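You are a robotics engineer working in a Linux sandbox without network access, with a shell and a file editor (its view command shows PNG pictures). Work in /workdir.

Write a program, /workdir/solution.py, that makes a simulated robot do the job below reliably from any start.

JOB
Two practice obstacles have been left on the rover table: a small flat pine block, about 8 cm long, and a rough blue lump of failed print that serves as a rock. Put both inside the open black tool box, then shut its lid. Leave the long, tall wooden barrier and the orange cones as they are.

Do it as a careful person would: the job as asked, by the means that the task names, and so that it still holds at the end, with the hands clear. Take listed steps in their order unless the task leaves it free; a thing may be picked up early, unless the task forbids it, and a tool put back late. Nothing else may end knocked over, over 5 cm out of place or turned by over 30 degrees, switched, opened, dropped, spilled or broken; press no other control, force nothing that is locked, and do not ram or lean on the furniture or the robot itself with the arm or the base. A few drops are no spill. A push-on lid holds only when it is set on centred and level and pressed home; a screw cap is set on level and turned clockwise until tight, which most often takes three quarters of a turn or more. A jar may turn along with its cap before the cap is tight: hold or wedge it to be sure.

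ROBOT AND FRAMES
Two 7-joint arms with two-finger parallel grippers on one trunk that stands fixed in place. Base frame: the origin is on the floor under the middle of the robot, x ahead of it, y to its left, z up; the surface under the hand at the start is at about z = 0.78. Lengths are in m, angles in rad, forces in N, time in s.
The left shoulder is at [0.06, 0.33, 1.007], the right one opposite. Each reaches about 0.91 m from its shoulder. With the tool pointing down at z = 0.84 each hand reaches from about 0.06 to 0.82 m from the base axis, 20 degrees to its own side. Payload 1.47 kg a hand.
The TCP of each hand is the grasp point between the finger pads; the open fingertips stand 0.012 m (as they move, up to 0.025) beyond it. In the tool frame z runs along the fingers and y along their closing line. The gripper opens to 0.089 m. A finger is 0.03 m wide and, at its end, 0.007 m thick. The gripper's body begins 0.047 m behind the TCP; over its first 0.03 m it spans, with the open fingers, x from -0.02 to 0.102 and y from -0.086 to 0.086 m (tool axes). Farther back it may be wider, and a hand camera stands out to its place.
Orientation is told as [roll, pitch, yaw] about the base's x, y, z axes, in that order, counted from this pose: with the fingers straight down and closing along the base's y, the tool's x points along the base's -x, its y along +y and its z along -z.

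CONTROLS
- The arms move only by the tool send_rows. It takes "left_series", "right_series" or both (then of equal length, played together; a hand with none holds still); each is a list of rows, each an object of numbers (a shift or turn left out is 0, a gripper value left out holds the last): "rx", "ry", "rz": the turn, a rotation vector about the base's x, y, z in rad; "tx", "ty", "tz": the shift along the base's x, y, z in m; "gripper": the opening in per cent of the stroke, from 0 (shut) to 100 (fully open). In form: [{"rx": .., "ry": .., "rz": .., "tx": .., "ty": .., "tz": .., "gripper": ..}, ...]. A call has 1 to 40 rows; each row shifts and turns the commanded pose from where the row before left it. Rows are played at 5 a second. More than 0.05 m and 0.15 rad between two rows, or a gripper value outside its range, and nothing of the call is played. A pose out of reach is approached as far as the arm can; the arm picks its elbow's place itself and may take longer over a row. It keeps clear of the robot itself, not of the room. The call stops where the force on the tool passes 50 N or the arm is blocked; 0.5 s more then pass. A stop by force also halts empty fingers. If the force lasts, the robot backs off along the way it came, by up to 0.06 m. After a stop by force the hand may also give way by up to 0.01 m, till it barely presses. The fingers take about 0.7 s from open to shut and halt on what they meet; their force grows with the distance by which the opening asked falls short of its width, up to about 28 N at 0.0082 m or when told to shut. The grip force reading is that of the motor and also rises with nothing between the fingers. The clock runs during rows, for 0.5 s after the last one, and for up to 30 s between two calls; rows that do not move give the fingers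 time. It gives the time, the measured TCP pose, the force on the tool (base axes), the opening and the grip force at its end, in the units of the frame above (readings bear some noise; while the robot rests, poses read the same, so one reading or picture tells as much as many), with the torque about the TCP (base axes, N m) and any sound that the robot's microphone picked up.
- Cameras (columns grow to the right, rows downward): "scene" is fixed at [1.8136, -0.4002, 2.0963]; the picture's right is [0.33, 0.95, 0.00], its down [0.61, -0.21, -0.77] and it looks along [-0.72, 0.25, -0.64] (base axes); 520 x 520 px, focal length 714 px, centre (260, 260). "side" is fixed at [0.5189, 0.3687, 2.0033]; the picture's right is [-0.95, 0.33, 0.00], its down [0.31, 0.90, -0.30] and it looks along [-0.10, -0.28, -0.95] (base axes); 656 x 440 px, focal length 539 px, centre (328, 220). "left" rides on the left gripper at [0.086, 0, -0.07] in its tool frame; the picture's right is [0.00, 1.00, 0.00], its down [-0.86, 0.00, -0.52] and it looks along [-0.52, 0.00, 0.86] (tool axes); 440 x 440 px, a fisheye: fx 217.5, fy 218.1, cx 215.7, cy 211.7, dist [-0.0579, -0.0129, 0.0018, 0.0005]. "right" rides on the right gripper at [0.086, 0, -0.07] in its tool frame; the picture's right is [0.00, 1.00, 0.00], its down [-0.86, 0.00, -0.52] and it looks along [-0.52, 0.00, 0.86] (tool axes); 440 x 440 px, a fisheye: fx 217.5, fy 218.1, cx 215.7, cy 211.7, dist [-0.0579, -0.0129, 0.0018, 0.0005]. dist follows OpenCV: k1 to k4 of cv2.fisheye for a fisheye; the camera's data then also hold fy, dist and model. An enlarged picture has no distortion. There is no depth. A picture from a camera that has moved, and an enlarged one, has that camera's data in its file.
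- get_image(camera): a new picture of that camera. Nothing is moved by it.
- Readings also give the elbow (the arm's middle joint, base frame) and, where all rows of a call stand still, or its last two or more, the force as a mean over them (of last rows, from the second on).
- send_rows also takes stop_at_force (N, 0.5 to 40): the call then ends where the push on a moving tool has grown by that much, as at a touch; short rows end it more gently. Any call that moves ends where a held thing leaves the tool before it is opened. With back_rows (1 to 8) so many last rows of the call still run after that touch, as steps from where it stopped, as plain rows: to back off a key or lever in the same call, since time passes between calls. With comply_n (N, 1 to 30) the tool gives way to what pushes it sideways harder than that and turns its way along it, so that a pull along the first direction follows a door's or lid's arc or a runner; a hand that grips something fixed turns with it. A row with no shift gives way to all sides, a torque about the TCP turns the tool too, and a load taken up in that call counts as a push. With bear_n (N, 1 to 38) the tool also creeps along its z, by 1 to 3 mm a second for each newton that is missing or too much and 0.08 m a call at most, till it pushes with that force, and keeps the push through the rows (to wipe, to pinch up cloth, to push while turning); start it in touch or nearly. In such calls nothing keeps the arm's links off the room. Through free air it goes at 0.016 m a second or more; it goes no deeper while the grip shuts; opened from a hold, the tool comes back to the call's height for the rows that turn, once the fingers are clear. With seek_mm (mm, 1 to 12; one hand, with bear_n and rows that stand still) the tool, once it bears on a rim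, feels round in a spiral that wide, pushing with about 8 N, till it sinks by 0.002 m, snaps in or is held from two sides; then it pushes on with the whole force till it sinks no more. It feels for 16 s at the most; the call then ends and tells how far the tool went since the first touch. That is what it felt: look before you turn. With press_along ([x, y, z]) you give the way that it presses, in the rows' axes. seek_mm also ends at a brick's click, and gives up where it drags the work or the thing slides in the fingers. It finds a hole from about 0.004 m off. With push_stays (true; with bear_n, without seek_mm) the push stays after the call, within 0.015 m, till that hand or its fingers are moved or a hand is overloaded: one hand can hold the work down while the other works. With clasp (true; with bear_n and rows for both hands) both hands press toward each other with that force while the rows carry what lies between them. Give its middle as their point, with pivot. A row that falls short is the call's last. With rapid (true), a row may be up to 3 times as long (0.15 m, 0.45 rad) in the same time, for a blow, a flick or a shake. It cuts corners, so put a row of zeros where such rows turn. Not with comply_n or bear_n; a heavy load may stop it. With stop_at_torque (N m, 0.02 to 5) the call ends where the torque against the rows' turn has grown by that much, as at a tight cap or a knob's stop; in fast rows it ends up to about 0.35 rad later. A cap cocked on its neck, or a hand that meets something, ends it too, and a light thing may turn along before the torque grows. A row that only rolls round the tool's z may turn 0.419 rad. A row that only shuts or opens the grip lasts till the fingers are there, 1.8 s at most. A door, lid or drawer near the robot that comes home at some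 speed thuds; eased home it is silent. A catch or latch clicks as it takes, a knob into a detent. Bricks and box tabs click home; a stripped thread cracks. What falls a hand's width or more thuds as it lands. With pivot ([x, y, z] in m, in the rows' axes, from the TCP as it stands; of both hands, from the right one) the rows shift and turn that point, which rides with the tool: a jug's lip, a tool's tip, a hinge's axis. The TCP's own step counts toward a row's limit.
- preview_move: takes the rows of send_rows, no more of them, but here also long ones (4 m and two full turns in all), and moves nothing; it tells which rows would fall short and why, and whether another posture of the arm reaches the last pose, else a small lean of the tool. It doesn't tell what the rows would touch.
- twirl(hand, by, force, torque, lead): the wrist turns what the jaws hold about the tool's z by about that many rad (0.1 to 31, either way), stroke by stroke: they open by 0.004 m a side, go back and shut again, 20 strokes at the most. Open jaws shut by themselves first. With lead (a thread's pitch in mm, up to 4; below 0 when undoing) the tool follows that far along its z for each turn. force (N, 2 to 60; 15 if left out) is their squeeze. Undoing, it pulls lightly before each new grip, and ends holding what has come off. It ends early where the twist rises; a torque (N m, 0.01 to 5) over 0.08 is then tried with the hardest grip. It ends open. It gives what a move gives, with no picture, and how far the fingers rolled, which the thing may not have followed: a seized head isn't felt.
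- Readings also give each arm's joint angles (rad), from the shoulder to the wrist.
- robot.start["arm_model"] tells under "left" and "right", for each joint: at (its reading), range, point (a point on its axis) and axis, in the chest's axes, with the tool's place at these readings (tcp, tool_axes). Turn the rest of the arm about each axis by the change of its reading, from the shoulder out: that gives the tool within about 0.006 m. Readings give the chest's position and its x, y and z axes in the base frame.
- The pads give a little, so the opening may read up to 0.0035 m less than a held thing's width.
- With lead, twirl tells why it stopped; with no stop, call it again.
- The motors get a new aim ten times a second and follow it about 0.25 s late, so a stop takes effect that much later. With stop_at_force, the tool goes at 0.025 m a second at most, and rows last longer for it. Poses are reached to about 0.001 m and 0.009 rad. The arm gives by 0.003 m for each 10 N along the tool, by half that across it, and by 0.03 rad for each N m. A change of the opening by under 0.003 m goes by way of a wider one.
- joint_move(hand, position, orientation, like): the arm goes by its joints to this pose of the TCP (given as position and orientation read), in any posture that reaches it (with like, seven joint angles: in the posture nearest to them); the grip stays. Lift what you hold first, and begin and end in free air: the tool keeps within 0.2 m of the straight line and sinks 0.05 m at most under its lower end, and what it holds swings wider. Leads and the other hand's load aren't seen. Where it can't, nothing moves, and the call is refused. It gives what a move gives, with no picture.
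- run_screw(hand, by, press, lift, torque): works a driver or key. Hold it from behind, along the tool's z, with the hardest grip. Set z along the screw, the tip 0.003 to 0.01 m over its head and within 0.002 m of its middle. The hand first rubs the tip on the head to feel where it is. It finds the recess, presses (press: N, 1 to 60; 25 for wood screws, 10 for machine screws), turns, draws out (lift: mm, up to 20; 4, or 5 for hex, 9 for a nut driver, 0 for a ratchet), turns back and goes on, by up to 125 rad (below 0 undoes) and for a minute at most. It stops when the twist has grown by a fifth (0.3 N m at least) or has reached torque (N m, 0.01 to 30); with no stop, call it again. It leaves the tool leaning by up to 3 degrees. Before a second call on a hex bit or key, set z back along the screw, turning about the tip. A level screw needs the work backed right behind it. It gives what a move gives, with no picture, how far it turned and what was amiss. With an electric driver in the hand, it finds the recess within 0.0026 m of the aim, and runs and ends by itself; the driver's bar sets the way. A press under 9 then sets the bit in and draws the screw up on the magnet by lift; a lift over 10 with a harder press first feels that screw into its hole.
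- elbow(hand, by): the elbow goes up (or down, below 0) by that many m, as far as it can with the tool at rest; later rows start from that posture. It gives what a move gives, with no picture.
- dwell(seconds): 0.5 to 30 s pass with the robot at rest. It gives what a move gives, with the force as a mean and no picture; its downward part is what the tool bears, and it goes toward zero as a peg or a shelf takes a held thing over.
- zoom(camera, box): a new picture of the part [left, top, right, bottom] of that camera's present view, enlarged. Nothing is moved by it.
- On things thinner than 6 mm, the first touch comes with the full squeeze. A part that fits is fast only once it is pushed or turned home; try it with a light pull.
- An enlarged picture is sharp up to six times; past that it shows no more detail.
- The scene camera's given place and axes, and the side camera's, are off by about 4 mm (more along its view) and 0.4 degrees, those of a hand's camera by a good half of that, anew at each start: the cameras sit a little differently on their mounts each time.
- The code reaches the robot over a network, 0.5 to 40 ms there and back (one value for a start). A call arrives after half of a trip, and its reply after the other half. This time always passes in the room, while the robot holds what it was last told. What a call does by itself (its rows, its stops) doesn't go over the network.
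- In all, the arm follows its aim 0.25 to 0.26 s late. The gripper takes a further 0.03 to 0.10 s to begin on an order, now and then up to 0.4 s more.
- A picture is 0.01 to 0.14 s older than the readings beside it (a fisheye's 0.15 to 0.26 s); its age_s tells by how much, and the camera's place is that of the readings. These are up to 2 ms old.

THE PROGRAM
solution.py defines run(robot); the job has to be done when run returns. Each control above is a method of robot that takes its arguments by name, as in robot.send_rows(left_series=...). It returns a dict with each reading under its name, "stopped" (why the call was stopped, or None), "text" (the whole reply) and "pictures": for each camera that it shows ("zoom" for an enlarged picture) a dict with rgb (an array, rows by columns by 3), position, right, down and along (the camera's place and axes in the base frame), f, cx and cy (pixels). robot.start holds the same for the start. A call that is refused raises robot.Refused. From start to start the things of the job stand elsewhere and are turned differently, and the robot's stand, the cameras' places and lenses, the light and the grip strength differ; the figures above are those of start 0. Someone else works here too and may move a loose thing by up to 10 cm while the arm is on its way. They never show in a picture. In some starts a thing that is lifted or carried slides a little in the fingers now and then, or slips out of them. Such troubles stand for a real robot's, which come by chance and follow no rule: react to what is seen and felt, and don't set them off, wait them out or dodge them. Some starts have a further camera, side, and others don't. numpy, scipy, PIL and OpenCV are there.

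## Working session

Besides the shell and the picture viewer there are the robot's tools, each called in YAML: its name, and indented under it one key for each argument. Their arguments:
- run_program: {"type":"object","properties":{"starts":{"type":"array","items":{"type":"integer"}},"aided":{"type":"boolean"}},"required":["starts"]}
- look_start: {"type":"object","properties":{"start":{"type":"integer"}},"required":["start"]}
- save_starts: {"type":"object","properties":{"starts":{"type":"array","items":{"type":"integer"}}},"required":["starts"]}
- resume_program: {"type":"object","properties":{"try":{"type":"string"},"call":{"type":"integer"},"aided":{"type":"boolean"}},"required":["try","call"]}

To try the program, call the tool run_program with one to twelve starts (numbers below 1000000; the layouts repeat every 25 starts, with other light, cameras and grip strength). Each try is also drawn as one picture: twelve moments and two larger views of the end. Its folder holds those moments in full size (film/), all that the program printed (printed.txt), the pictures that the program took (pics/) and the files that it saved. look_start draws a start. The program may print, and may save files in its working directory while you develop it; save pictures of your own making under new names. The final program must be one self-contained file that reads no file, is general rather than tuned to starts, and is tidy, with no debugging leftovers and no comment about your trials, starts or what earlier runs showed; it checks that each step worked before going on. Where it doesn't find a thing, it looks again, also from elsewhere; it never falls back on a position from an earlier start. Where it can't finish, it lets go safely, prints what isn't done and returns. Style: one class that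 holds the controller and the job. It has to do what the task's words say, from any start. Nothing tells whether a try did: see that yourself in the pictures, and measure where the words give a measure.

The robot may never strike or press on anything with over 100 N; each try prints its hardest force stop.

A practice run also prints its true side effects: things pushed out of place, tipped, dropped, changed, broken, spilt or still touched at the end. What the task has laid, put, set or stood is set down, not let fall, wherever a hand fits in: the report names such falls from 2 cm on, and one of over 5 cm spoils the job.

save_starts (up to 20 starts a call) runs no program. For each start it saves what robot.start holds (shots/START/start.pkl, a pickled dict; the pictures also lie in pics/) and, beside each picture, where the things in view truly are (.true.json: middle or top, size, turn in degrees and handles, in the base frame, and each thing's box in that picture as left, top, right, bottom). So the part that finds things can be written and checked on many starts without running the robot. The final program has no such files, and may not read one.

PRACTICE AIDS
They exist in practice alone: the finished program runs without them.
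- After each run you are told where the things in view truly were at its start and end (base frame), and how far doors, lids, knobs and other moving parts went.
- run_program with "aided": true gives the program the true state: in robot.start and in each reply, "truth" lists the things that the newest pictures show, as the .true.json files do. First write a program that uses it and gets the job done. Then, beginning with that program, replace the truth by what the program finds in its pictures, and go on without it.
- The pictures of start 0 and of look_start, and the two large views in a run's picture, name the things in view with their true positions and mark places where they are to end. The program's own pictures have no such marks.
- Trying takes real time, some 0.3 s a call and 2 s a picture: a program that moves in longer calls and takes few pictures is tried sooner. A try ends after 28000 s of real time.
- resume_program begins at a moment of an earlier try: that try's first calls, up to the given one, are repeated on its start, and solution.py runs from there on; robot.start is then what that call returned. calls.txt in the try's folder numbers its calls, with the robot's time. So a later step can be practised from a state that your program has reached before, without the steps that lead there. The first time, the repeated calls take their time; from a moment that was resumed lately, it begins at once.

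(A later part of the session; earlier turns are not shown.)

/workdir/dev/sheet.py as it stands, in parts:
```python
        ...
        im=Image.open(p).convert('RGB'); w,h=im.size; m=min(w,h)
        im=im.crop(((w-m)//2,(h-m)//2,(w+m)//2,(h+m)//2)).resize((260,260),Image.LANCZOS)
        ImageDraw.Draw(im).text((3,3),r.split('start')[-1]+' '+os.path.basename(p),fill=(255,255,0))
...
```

run_program:
  starts: [357009,468010,579011,681012,792013,813014,924016,146018,257019,368021,479022,581024]

```text
start 357009: the program ran to its end; ended at 244 s after 168 calls; force stops 0; side effects: none; picture: runs/043_start357009/film.png
truly, at the start (base frame, m): pine block middle [0.34, -0.15, 0.789], turned 180.0 degrees; tool box top [0.705, 0.047, 0.784], turned 131.0 degrees; failed print middle [0.338, 0.39, 0.792], turned 119.0 degrees; tool box lid middle [0.574, -0.068, 0.997], turned to 105.0 degrees (shut 0.0, open 105.0)
truly, at the end (base frame, m): tool box lid middle [0.708, 0.049, 0.947], turned to -0.0 degrees (shut 0.0, open 105.0); marker cone middle [0.37, -0.65, 0.824], turned -95.0 degrees; rover go button middle [0.4, 0.795, 0.838], slid to -0.0 (shut 0.0, open 0.003); rover power switch middle [0.342, 0.804, 0.836], turned to -12.0 degrees (shut -12.0, open 12.0)
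truly, parts that move: tool box lid turns from 0 (shut) to 105 (open) degrees: 105 at the start, -0 to 105 on the way, -0 at the end; rover go button slides from 0 (shut) to 3 (open) mm: -0 at the start, -0 to -0 on the way, -0 at the end; rover power switch turns from -12 (shut) to 12 (open) degrees: -12 at the start, -12 to -12 on the way, -12 at the end; rover left wheel turns from 0 (shut) to 360 (open) degrees: 0 at the start, 0 to 0 on the way, 0 at the end; rover right wheel turns from 0 (shut) to 360 (open) degrees: 0 at the start, 0 to 0 on the way, 0 at the end
Both things are in the tool box and its lid is shut.

start 468010: the program ran to its end; ended at 265 s after 182 calls; force stops 0; side effects: none; picture: runs/043_start468010/film.png
truly, at the start (base frame, m): pine block middle [0.34, -0.2, 0.789], turned 180.0 degrees; tool box top [0.725, 0.037, 0.784], turned -152.0 degrees; failed print middle [0.297, 0.312, 0.792], turned 160.0 degrees; tool box lid middle [0.807, -0.118, 0.997], turned to 105.0 degrees (shut 0.0, open 105.0)
truly, at the end (base frame, m): tool box lid middle [0.724, 0.037, 0.947], turned to -0.0 degrees (shut 0.0, open 105.0); rover power switch middle [0.342, 0.754, 0.836], turned to -12.0 degrees (shut -12.0, open 12.0); rover go button middle [0.4, 0.745, 0.838], slid to -0.0 (shut 0.0, open 0.003); marker cone middle [0.37, -0.7, 0.824], turned -95.0 degrees; rover right wheel middle [0.307, 0.76, 0.812], turned to 0.0 degrees (shut 0.0, open 360.0); rover mode dial middle [0.375, 0.835, 0.844], turned to 0.0 degrees (shut 0.0, open 60.0); rover middle [0.375, 0.789, 0.807], turned 0.0 degrees; rover left wheel middle [0.443, 0.76, 0.812], turned to 0.0 degrees (shut 0.0, open 360.0)
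truly, parts that move: tool box lid turns from 0 (shut) to 105 (open) degrees: 105 at the start, -0 to 105 on the way, -0 at the end; rover go button slides from 0 (shut) to 3 (open) mm: -0 at the start, -0 to -0 on the way, -0 at the end; rover power switch turns from -12 (shut) to 12 (open) degrees: -12 at the start, -12 to -12 on the way, -12 at the end; rover right wheel turns from 0 (shut) to 360 (open) degrees: 0 at the start, 0 to 0 on the way, 0 at the end; rover mode dial turns from 0 (shut) to 60 (open) degrees: 0 at the start, 0 to 0 on the way, 0 at the end; rover left wheel turns from 0 (shut) to 360 (open) degrees: 0 at the start, 0 to 0 on the way, 0 at the end
Both things are in the tool box and its lid is shut.

start 579011: the program ran to its end; ended at 323 s after 212 calls; force stops 0; side effects: none; picture: runs/043_start579011/film.png
truly, at the start (base frame, m): pine block middle [0.39, -0.15, 0.789], turned 180.0 degrees; tool box top [0.659, 0.23, 0.784], turned 22.0 degrees; failed print middle [0.367, 0.274, 0.792], turned 106.0 degrees; tool box lid middle [0.594, 0.392, 0.997], turned to 105.0 degrees (shut 0.0, open 105.0)
truly, at the end (base frame, m): tool box lid middle [0.66, 0.23, 0.947], turned to -0.0 degrees (shut 0.0, open 105.0); marker cone middle [0.42, -0.65, 0.824], turned -95.0 degrees; rover power switch middle [0.392, 0.804, 0.836], turned to -12.0 degrees (shut -12.0, open 12.0); rover go button middle [0.45, 0.795, 0.838], slid to -0.0 (shut 0.0, open 0.003)
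truly, parts that move: tool box lid turns from 0 (shut) to 105 (open) degrees: 105 at the start, -0 to 105 on the way, -0 at the end; rover power switch turns from -12 (shut) to 12 (open) degrees: -12 at the start, -12 to -12 on the way, -12 at the end; rover go button slides from 0 (shut) to 3 (open) mm: -0 at the start, -0 to -0 on the way, -0 at the end; rover left wheel turns from 0 (shut) to 360 (open) degrees: 0 at the start, 0 to 0 on the way, 0 at the end; rover mode dial turns from 0 (shut) to 60 (open) degrees: 0 at the start, 0 to 0 on the way, 0 at the end; rover right wheel turns from 0 (shut) to 360 (open) degrees: 0 at the start, 0 to 0 on the way, 0 at the end
The pine block is not in the fingers; looking for it again.
Both things are in the tool box and its lid is shut.

start 681012: the program ran to its end; ended at 235 s after 166 calls; force stops 0; side effects: none; picture: runs/043_start681012/film.png
truly, at the start (base frame, m): pine block middle [0.39, -0.25, 0.789], turned 180.0 degrees; tool box top [0.761, -0.127, 0.784], turned -171.0 degrees; failed print middle [0.473, 0.311, 0.792], turned -168.0 degrees; tool box lid middle [0.788, -0.3, 0.997], turned to 105.0 degrees (shut 0.0, open 105.0)
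truly, at the end (base frame, m): tool box lid middle [0.761, -0.129, 0.947], turned to -0.0 degrees (shut 0.0, open 105.0); rover power switch middle [0.392, 0.704, 0.836], turned to -12.0 degrees (shut -12.0, open 12.0); rover go button middle [0.45, 0.695, 0.838], slid to -0.0 (shut 0.0, open 0.003); rover right wheel middle [0.357, 0.71, 0.812], turned to 0.0 degrees (shut 0.0, open 360.0); rover mode dial middle [0.425, 0.785, 0.844], turned to 0.0 degrees (shut 0.0, open 60.0); rover middle [0.425, 0.739, 0.807], turned 0.0 degrees; marker cone middle [0.42, -0.75, 0.824], turned -95.0 degrees; rover left wheel middle [0.493, 0.71, 0.812], turned to 0.0 degrees (shut 0.0, open 360.0)
truly, parts that move: tool box lid turns from 0 (shut) to 105 (open) degrees: 105 at the start, -0 to 105 on the way, -0 at the end; rover go button slides from 0 (shut) to 3 (open) mm: -0 at the start, -0 to -0 on the way, -0 at the end; rover power switch turns from -12 (shut) to 12 (open) degrees: -12 at the start, -12 to -12 on the way, -12 at the end; rover right wheel turns from 0 (shut) to 360 (open) degrees: 0 at the start, 0 to 0 on the way, 0 at the end; rover mode dial turns from 0 (shut) to 60 (open) degrees: 0 at the start, 0 to 0 on the way, 0 at the end; rover left wheel turns from 0 (shut) to 360 (open) degrees: 0 at the start, 0 to 0 on the way, 0 at the end
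Both things are in the tool box and its lid is shut.

start 792013: the program ran to its end; ended at 566 s after 368 calls; force stops 0; side effects: none; picture: runs/043_start792013/film.png
truly, at the start (base frame, m): pine block middle [0.34, -0.15, 0.789], turned -180.0 degrees; tool box top [0.705, 0.058, 0.784], turned 70.0 degrees; failed print middle [0.336, 0.298, 0.792], turned 94.0 degrees; tool box lid middle [0.541, 0.119, 0.997], turned to 105.0 degrees (shut 0.0, open 105.0)
truly, at the end (base frame, m): tool box lid middle [0.712, 0.054, 0.947], turned to -0.0 degrees (shut 0.0, open 105.0); marker cone middle [0.37, -0.65, 0.824], turned -95.0 degrees; rover go button middle [0.4, 0.795, 0.838], slid to -0.0 (shut 0.0, open 0.003); rover power switch middle [0.342, 0.804, 0.836], turned to -12.0 degrees (shut -12.0, open 12.0)
truly, parts that move: tool box lid turns from 0 (shut) to 105 (open) degrees: 105 at the start, -0 to 105 on the way, -0 at the end; rover go button slides from 0 (shut) to 3 (open) mm: -0 at the start, -0 to -0 on the way, -0 at the end; rover power switch turns from -12 (shut) to 12 (open) degrees: -12 at the start, -12 to -12 on the way, -12 at the end
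The pine block is not in the fingers; looking for it again.
The pine block is not in the fingers; looking for it again.
The pine block is not in the fingers; looking for it again.
The pine block is not in the fingers; looking for it again.
The pine block is not in the fingers; looking for it again.
The pine block is not in the fingers; looking for it again.
The blue lump is not in the fingers; looking for it again.
Both things are in the tool box and its lid is shut.

start 813014: the program ran to its end; ended at 440 s after 245 calls; force stops 0; side effects: none; picture: runs/043_start813014/film.png
truly, at the start (base frame, m): pine block middle [0.34, -0.25, 0.789], turned 180.0 degrees; tool box top [0.781, -0.021, 0.784], turned 70.0 degrees; failed print middle [0.479, 0.237, 0.792], turned 28.0 degrees; tool box lid middle [0.617, 0.038, 0.997], turned to 105.0 degrees (shut 0.0, open 105.0)
truly, at the end (base frame, m): tool box lid middle [0.779, -0.023, 0.947], turned to -0.0 degrees (shut 0.0, open 105.0); rover power switch middle [0.342, 0.704, 0.836], turned to -12.0 degrees (shut -12.0, open 12.0); rover go button middle [0.4, 0.695, 0.838], slid to -0.0 (shut 0.0, open 0.003); rover right wheel middle [0.307, 0.71, 0.812], turned to 0.0 degrees (shut 0.0, open 360.0); rover mode dial middle [0.375, 0.785, 0.844], turned to 0.0 degrees (shut 0.0, open 60.0); rover middle [0.375, 0.739, 0.807], turned 0.0 degrees; rover left wheel middle [0.443, 0.71, 0.812], turned to 0.0 degrees (shut 0.0, open 360.0); marker cone middle [0.37, -0.75, 0.824], turned -95.0 degrees
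truly, parts that move: tool box lid turns from 0 (shut) to 105 (open) degrees: 105 at the start, -0 to 105 on the way, -0 at the end; rover go button slides from 0 (shut) to 3 (open) mm: -0 at the start, -0 to -0 on the way, -0 at the end; rover power switch turns from -12 (shut) to 12 (open) degrees: -12 at the start, -12 to -12 on the way, -12 at the end; rover right wheel turns from 0 (shut) to 360 (open) degrees: 0 at the start, 0 to 0 on the way, 0 at the end; rover left wheel turns from 0 (shut) to 360 (open) degrees: 0 at the start, 0 to 0 on the way, 0 at the end; rover mode dial turns from 0 (shut) to 60 (open) degrees: 0 at the start, 0 to 0 on the way, 0 at the end
The blue lump is not in the fingers; looking for it again.
Both things are in the tool box and its lid is shut.

start 924016: the program ran to its end; ended at 308 s after 211 calls; force stops 0; side effects: none; picture: runs/043_start924016/film.png
truly, at the start (base frame, m): pine block middle [0.34, -0.15, 0.789], turned 180.0 degrees; tool box top [0.681, 0.107, 0.784], turned 144.0 degrees; failed print middle [0.423, 0.389, 0.792], turned 113.0 degrees; tool box lid middle [0.579, -0.035, 0.997], turned to 105.0 degrees (shut 0.0, open 105.0)
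truly, at the end (base frame, m): tool box lid middle [0.681, 0.107, 0.947], turned to -0.0 degrees (shut 0.0, open 105.0); marker cone middle [0.37, -0.65, 0.824], turned -95.0 degrees; rover go button middle [0.4, 0.795, 0.838], slid to -0.0 (shut 0.0, open 0.003); rover power switch middle [0.342, 0.804, 0.836], turned to -12.0 degrees (shut -12.0, open 12.0)
truly, parts that move: tool box lid turns from 0 (shut) to 105 (open) degrees: 105 at the start, -0 to 105 on the way, -0 at the end; rover go button slides from 0 (shut) to 3 (open) mm: -0 at the start, -0 to -0 on the way, -0 at the end; rover power switch turns from -12 (shut) to 12 (open) degrees: -12 at the start, -12 to -12 on the way, -12 at the end; rover left wheel turns from 0 (shut) to 360 (open) degrees: 0 at the start, 0 to 0 on the way, 0 at the end; rover right wheel turns from 0 (shut) to 360 (open) degrees: 0 at the start, 0 to 0 on the way, 0 at the end
The pine block is not in the fingers; looking for it again.
Both things are in the tool box and its lid is shut.

start 146018: the program ran to its end; ended at 328 s after 222 calls; force stops 0; side effects: none; picture: runs/043_start146018/film.png
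truly, at the start (base frame, m): pine block middle [0.34, -0.25, 0.789], turned 180.0 degrees; tool box top [0.655, -0.049, 0.784], turned 12.0 degrees; failed print middle [0.291, 0.276, 0.792], turned -11.0 degrees; tool box lid middle [0.619, 0.122, 0.997], turned to 105.0 degrees (shut 0.0, open 105.0)
truly, at the end (base frame, m): tool box lid middle [0.657, -0.053, 0.947], turned to -0.0 degrees (shut 0.0, open 105.0); rover power switch middle [0.342, 0.704, 0.836], turned to -12.0 degrees (shut -12.0, open 12.0); rover go button middle [0.4, 0.695, 0.838], slid to -0.0 (shut 0.0, open 0.003); rover right wheel middle [0.307, 0.71, 0.812], turned to 0.0 degrees (shut 0.0, open 360.0); rover middle [0.375, 0.739, 0.807], turned 0.0 degrees; rover left wheel middle [0.443, 0.71, 0.812], turned to 0.0 degrees (shut 0.0, open 360.0); marker cone middle [0.37, -0.75, 0.824], turned -95.0 degrees
truly, parts that move: tool box lid turns from 0 (shut) to 105 (open) degrees: 105 at the start, -0 to 105 on the way, -0 at the end; rover go button slides from 0 (shut) to 3 (open) mm: -0 at the start, -0 to -0 on the way, -0 at the end; rover power switch turns from -12 (shut) to 12 (open) degrees: -12 at the start, -12 to -12 on the way, -12 at the end; rover right wheel turns from 0 (shut) to 360 (open) degrees: 0 at the start, 0 to 0 on the way, 0 at the end; rover left wheel turns from 0 (shut) to 360 (open) degrees: 0 at the start, 0 to 0 on the way, 0 at the end; rover mode dial turns from 0 (shut) to 60 (open) degrees: 0 at the start, 0 to 0 on the way, 0 at the end
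The pine block is not in the fingers; looking for it again.
Both things are in the tool box and its lid is shut.

start 257019: the program ran to its end; ended at 243 s after 175 calls; force stops 0; side effects: none; picture: runs/043_start257019/film.png
truly, at the start (base frame, m): pine block middle [0.39, -0.25, 0.789], turned -180.0 degrees; tool box top [0.718, 0.047, 0.784], turned -151.0 degrees; failed print middle [0.453, 0.115, 0.792], turned 3.0 degrees; tool box lid middle [0.803, -0.106, 0.997], turned to 105.0 degrees (shut 0.0, open 105.0)
truly, at the end (base frame, m): tool box lid middle [0.717, 0.048, 0.947], turned to -0.0 degrees (shut 0.0, open 105.0); rover power switch middle [0.392, 0.704, 0.836], turned to -12.0 degrees (shut -12.0, open 12.0); rover go button middle [0.45, 0.695, 0.838], slid to -0.0 (shut 0.0, open 0.003); rover right wheel middle [0.357, 0.71, 0.812], turned to 0.0 degrees (shut 0.0, open 360.0); rover mode dial middle [0.425, 0.785, 0.844], turned to 0.0 degrees (shut 0.0, open 60.0); rover middle [0.425, 0.739, 0.807], turned 0.0 degrees; marker cone middle [0.42, -0.75, 0.824], turned -95.0 degrees; rover left wheel middle [0.493, 0.71, 0.812], turned to 0.0 degrees (shut 0.0, open 360.0)
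truly, parts that move: tool box lid turns from 0 (shut) to 105 (open) degrees: 105 at the start, -0 to 105 on the way, -0 at the end; rover power switch turns from -12 (shut) to 12 (open) degrees: -12 at the start, -12 to -12 on the way, -12 at the end; rover go button slides from 0 (shut) to 3 (open) mm: -0 at the start, -0 to -0 on the way, -0 at the end; rover right wheel turns from 0 (shut) to 360 (open) degrees: 0 at the start, 0 to 0 on the way, 0 at the end; rover mode dial turns from 0 (shut) to 60 (open) degrees: 0 at the start, 0 to 0 on the way, 0 at the end; rover left wheel turns from 0 (shut) to 360 (open) degrees: 0 at the start, 0 to 0 on the way, 0 at the end
Both things are in the tool box and its lid is shut.

start 368021: the program ran to its end; ended at 241 s after 166 calls; force stops 0; side effects: none; picture: runs/043_start368021/film.png
truly, at the start (base frame, m): pine block middle [0.39, -0.2, 0.789], turned 180.0 degrees; tool box top [0.647, 0.133, 0.784], turned -113.0 degrees; failed print middle [0.402, 0.331, 0.792], turned 10.0 degrees; tool box lid middle [0.808, 0.065, 0.997], turned to 105.0 degrees (shut 0.0, open 105.0)
truly, at the end (base frame, m): tool box lid middle [0.646, 0.132, 0.947], turned to -0.0 degrees (shut 0.0, open 105.0); rover power switch middle [0.392, 0.754, 0.836], turned to -12.0 degrees (shut -12.0, open 12.0); rover go button middle [0.45, 0.745, 0.838], slid to -0.0 (shut 0.0, open 0.003); marker cone middle [0.42, -0.7, 0.824], turned -95.0 degrees; rover right wheel middle [0.357, 0.76, 0.812], turned to 0.0 degrees (shut 0.0, open 360.0); rover mode dial middle [0.425, 0.835, 0.844], turned to 0.0 degrees (shut 0.0, open 60.0); rover middle [0.425, 0.789, 0.807], turned 0.0 degrees
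truly, parts that move: tool box lid turns from 0 (shut) to 105 (open) degrees: 105 at the start, -0 to 105 on the way, -0 at the end; rover power switch turns from -12 (shut) to 12 (open) degrees: -12 at the start, -12 to -12 on the way, -12 at the end; rover right wheel turns from 0 (shut) to 360 (open) degrees: 0 at the start, 0 to 0 on the way, 0 at the end; rover mode dial turns from 0 (shut) to 60 (open) degrees: 0 at the start, 0 to 0 on the way, 0 at the end; rover go button slides from 0 (shut) to 3 (open) mm: -0 at the start, -0 to -0 on the way, -0 at the end; rover left wheel turns from 0 (shut) to 360 (open) degrees: 0 at the start, 0 to 0 on the way, 0 at the end
Both things are in the tool box and its lid is shut.

start 479022: the program ran to its end; ended at 253 s after 174 calls; force stops 0; side effects: none; picture: runs/043_start479022/film.png
truly, at the start (base frame, m): pine block middle [0.34, -0.2, 0.789], turned 180.0 degrees; tool box top [0.579, -0.034, 0.784], turned -94.0 degrees; failed print middle [0.419, 0.34, 0.792], turned -135.0 degrees; tool box lid middle [0.753, -0.047, 0.997], turned to 105.0 degrees (shut 0.0, open 105.0)
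truly, at the end (base frame, m): tool box lid middle [0.576, -0.036, 0.947], turned to -0.0 degrees (shut 0.0, open 105.0); rover power switch middle [0.342, 0.754, 0.836], turned to -12.0 degrees (shut -12.0, open 12.0); rover go button middle [0.4, 0.745, 0.838], slid to -0.0 (shut 0.0, open 0.003); marker cone middle [0.37, -0.7, 0.824], turned -95.0 degrees; rover right wheel middle [0.307, 0.76, 0.812], turned to 0.0 degrees (shut 0.0, open 360.0); rover mode dial middle [0.375, 0.835, 0.844], turned to 0.0 degrees (shut 0.0, open 60.0); rover middle [0.375, 0.789, 0.807], turned 0.0 degrees; rover left wheel middle [0.443, 0.76, 0.812], turned to 0.0 degrees (shut 0.0, open 360.0)
truly, parts that move: tool box lid turns from 0 (shut) to 105 (open) degrees: 105 at the start, -0 to 105 on the way, -0 at the end; rover go button slides from 0 (shut) to 3 (open) mm: -0 at the start, -0 to -0 on the way, -0 at the end; rover power switch turns from -12 (shut) to 12 (open) degrees: -12 at the start, -12 to -12 on the way, -12 at the end; rover right wheel turns from 0 (shut) to 360 (open) degrees: 0 at the start, 0 to 0 on the way, 0 at the end; rover mode dial turns from 0 (shut) to 60 (open) degrees: 0 at the start, 0 to 0 on the way, 0 at the end; rover left wheel turns from 0 (shut) to 360 (open) degrees: 0 at the start, 0 to 0 on the way, 0 at the end
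Both things are in the tool box and its lid is shut.

start 581024: the program ran to its end; ended at 270 s after 183 calls; force stops 0; side effects: none; picture: runs/043_start581024/film.png
truly, at the start (base frame, m): pine block middle [0.39, -0.15, 0.789], turned 180.0 degrees; tool box top [0.768, 0.174, 0.784], turned 5.0 degrees; failed print middle [0.382, 0.386, 0.792], turned -138.0 degrees; tool box lid middle [0.752, 0.348, 0.997], turned to 105.0 degrees (shut 0.0, open 105.0)
truly, at the end (base frame, m): tool box lid middle [0.767, 0.168, 0.947], turned to -0.0 degrees (shut 0.0, open 105.0); marker cone middle [0.42, -0.65, 0.824], turned -95.0 degrees; rover power switch middle [0.392, 0.804, 0.836], turned to -12.0 degrees (shut -12.0, open 12.0); rover go button middle [0.45, 0.795, 0.838], slid to -0.0 (shut 0.0, open 0.003)
truly, parts that move: tool box lid turns from 0 (shut) to 105 (open) degrees: 105 at the start, -0 to 105 on the way, -0 at the end; rover power switch turns from -12 (shut) to 12 (open) degrees: -12 at the start, -12 to -12 on the way, -12 at the end; rover go button slides from 0 (shut) to 3 (open) mm: -0 at the start, -0 to -0 on the way, -0 at the end; rover right wheel turns from 0 (shut) to 360 (open) degrees: 0 at the start, 0 to 0 on the way, 0 at the end; rover left wheel turns from 0 (shut) to 360 (open) degrees: 0 at the start, 0 to 0 on the way, 0 at the end; rover mode dial turns from 0 (shut) to 60 (open) degrees: 0 at the start, 0 to 0 on the way, 0 at the end
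Both things are in the tool box and its lid is shut.
```

```bash
cd /workdir; export OMP_NUM_THREADS=1 OPENBLAS_NUM_THREADS=1; sed -i 's/(260,260)/(200,200)/' dev/sheet.py; python dev/sheet.py view/f43.png runs/043_start{357009,468010,579011,681012,792013,813014,924016,146018,257019,368021,479022,581024}; rm -rf __pycache__; awk '{printf "%s:%s ", $2, substr($4,1,1)} NR%1000==0{print ""}' runs/043_start792013/calls.txt | sed 's/[0-9.]*:g //g' | cut -c1-1700; echo; grep -v "^[0-9]* [0-9.]* s [a-z_]*$" runs/043_start792013/calls.txt | head
```

```text
2.2:s 3.2:d 6.5:j 7.8:j 9.0:j 10.3:j 11.6:j 12.8:j 14.1:j 15.4:j 17.2:j 18.4:j 19.6:j 20.9:j 22.1:j 23.4:j 24.8:j 26.0:j 27.2:j 28.3:d 38.0:s 39.6:j 40.8:j 42.0:j 43.2:j 44.5:j 45.8:j 47.0:j 48.1:d 53.6:s 54.6:d 58.5:s 60.1:s 63.2:s 64.9:s 66.6:j 67.9:j 69.1:j 70.3:j 71.6:j 72.8:j 74.0:j 75.3:s 76.4:d 85.9:s 87.6:j 88.9:j 90.0:j 91.1:d 96.6:s 97.6:d 101.5:s 103.1:s 105.4:s 108.0:s 109.6:j 110.8:j 112.0:j 113.3:s 114.4:d 124.2:s 126.0:j 127.2:j 128.4:j 129.6:j 130.8:j 132.1:j 133.4:j 134.5:d 140.1:s 141.1:d 144.9:s 146.6:s 150.3:s 156.0:j 156.7:s 158.7:j 159.8:j 161.0:j 162.2:j 163.4:j 164.6:j 165.9:s 166.9:d 179.8:s 181.9:j 183.2:j 184.4:j 185.7:j 186.9:j 188.3:j 189.3:d 194.9:s 195.9:d 199.8:s 201.6:s 204.6:s 206.3:s 208.4:j 209.7:j 210.9:j 212.2:j 213.4:j 214.7:j 216.0:s 217.0:d 225.6:s 227.5:j 228.8:j 230.2:j 231.4:j 232.7:j 234.0:j 235.2:j 236.5:j 237.5:d 243.0:s 244.1:d 247.9:s 249.5:s 251.5:s 254.4:s 256.1:j 257.3:j 258.6:j 259.8:j 261.1:j 262.3:j 263.7:j 265.0:j 266.3:s 267.3:d 274.8:s 276.4:j 277.6:j 278.7:j 279.9:j 281.1:j 282.4:j 283.4:d 289.0:s 290.0:d 293.9:s 295.5:s 298.9:s 300.2:s 302.0:j 303.2:j 304.4:j 305.6:j 306.8:j 308.0:j 309.3:s 310.3:d 319.3:s 321.1:j 322.3:j 323.5:j 324.5:d 330.0:s 331.0:d 334.9:s 336.5:s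 340.4:s 344.1:j 345.3:j 347.0:j 348.0:j 349.8:j 351.6:j 352.7:d 361.1:s 362.7:s 363.6:s 366.9:s 368.0:d 370.1:d 371.8:j 373.1:j 374.5:j 375.9:j 377.1:j 378.0:s 385.1:s 387.0:j 388.6:j 389.8:j 391.2:j 392.2:j 393.3:j 394.4:d 399.8:s 400.8:d 404.8:s 405.9:s 409.6:s 413.5:j 414.6:j 415.8:j 416.9:j 418.7:j 419.4:j 420.9:s 422.6:j 424.0:j 425.4:j 426.7:j 428.0:s 429.1:d 437.9:s 439.7:j 440.9:j 442.1:j 443.2:j 444.5:j 445.8:j 447.0:j 448.0:d 453.6:s 454.
```

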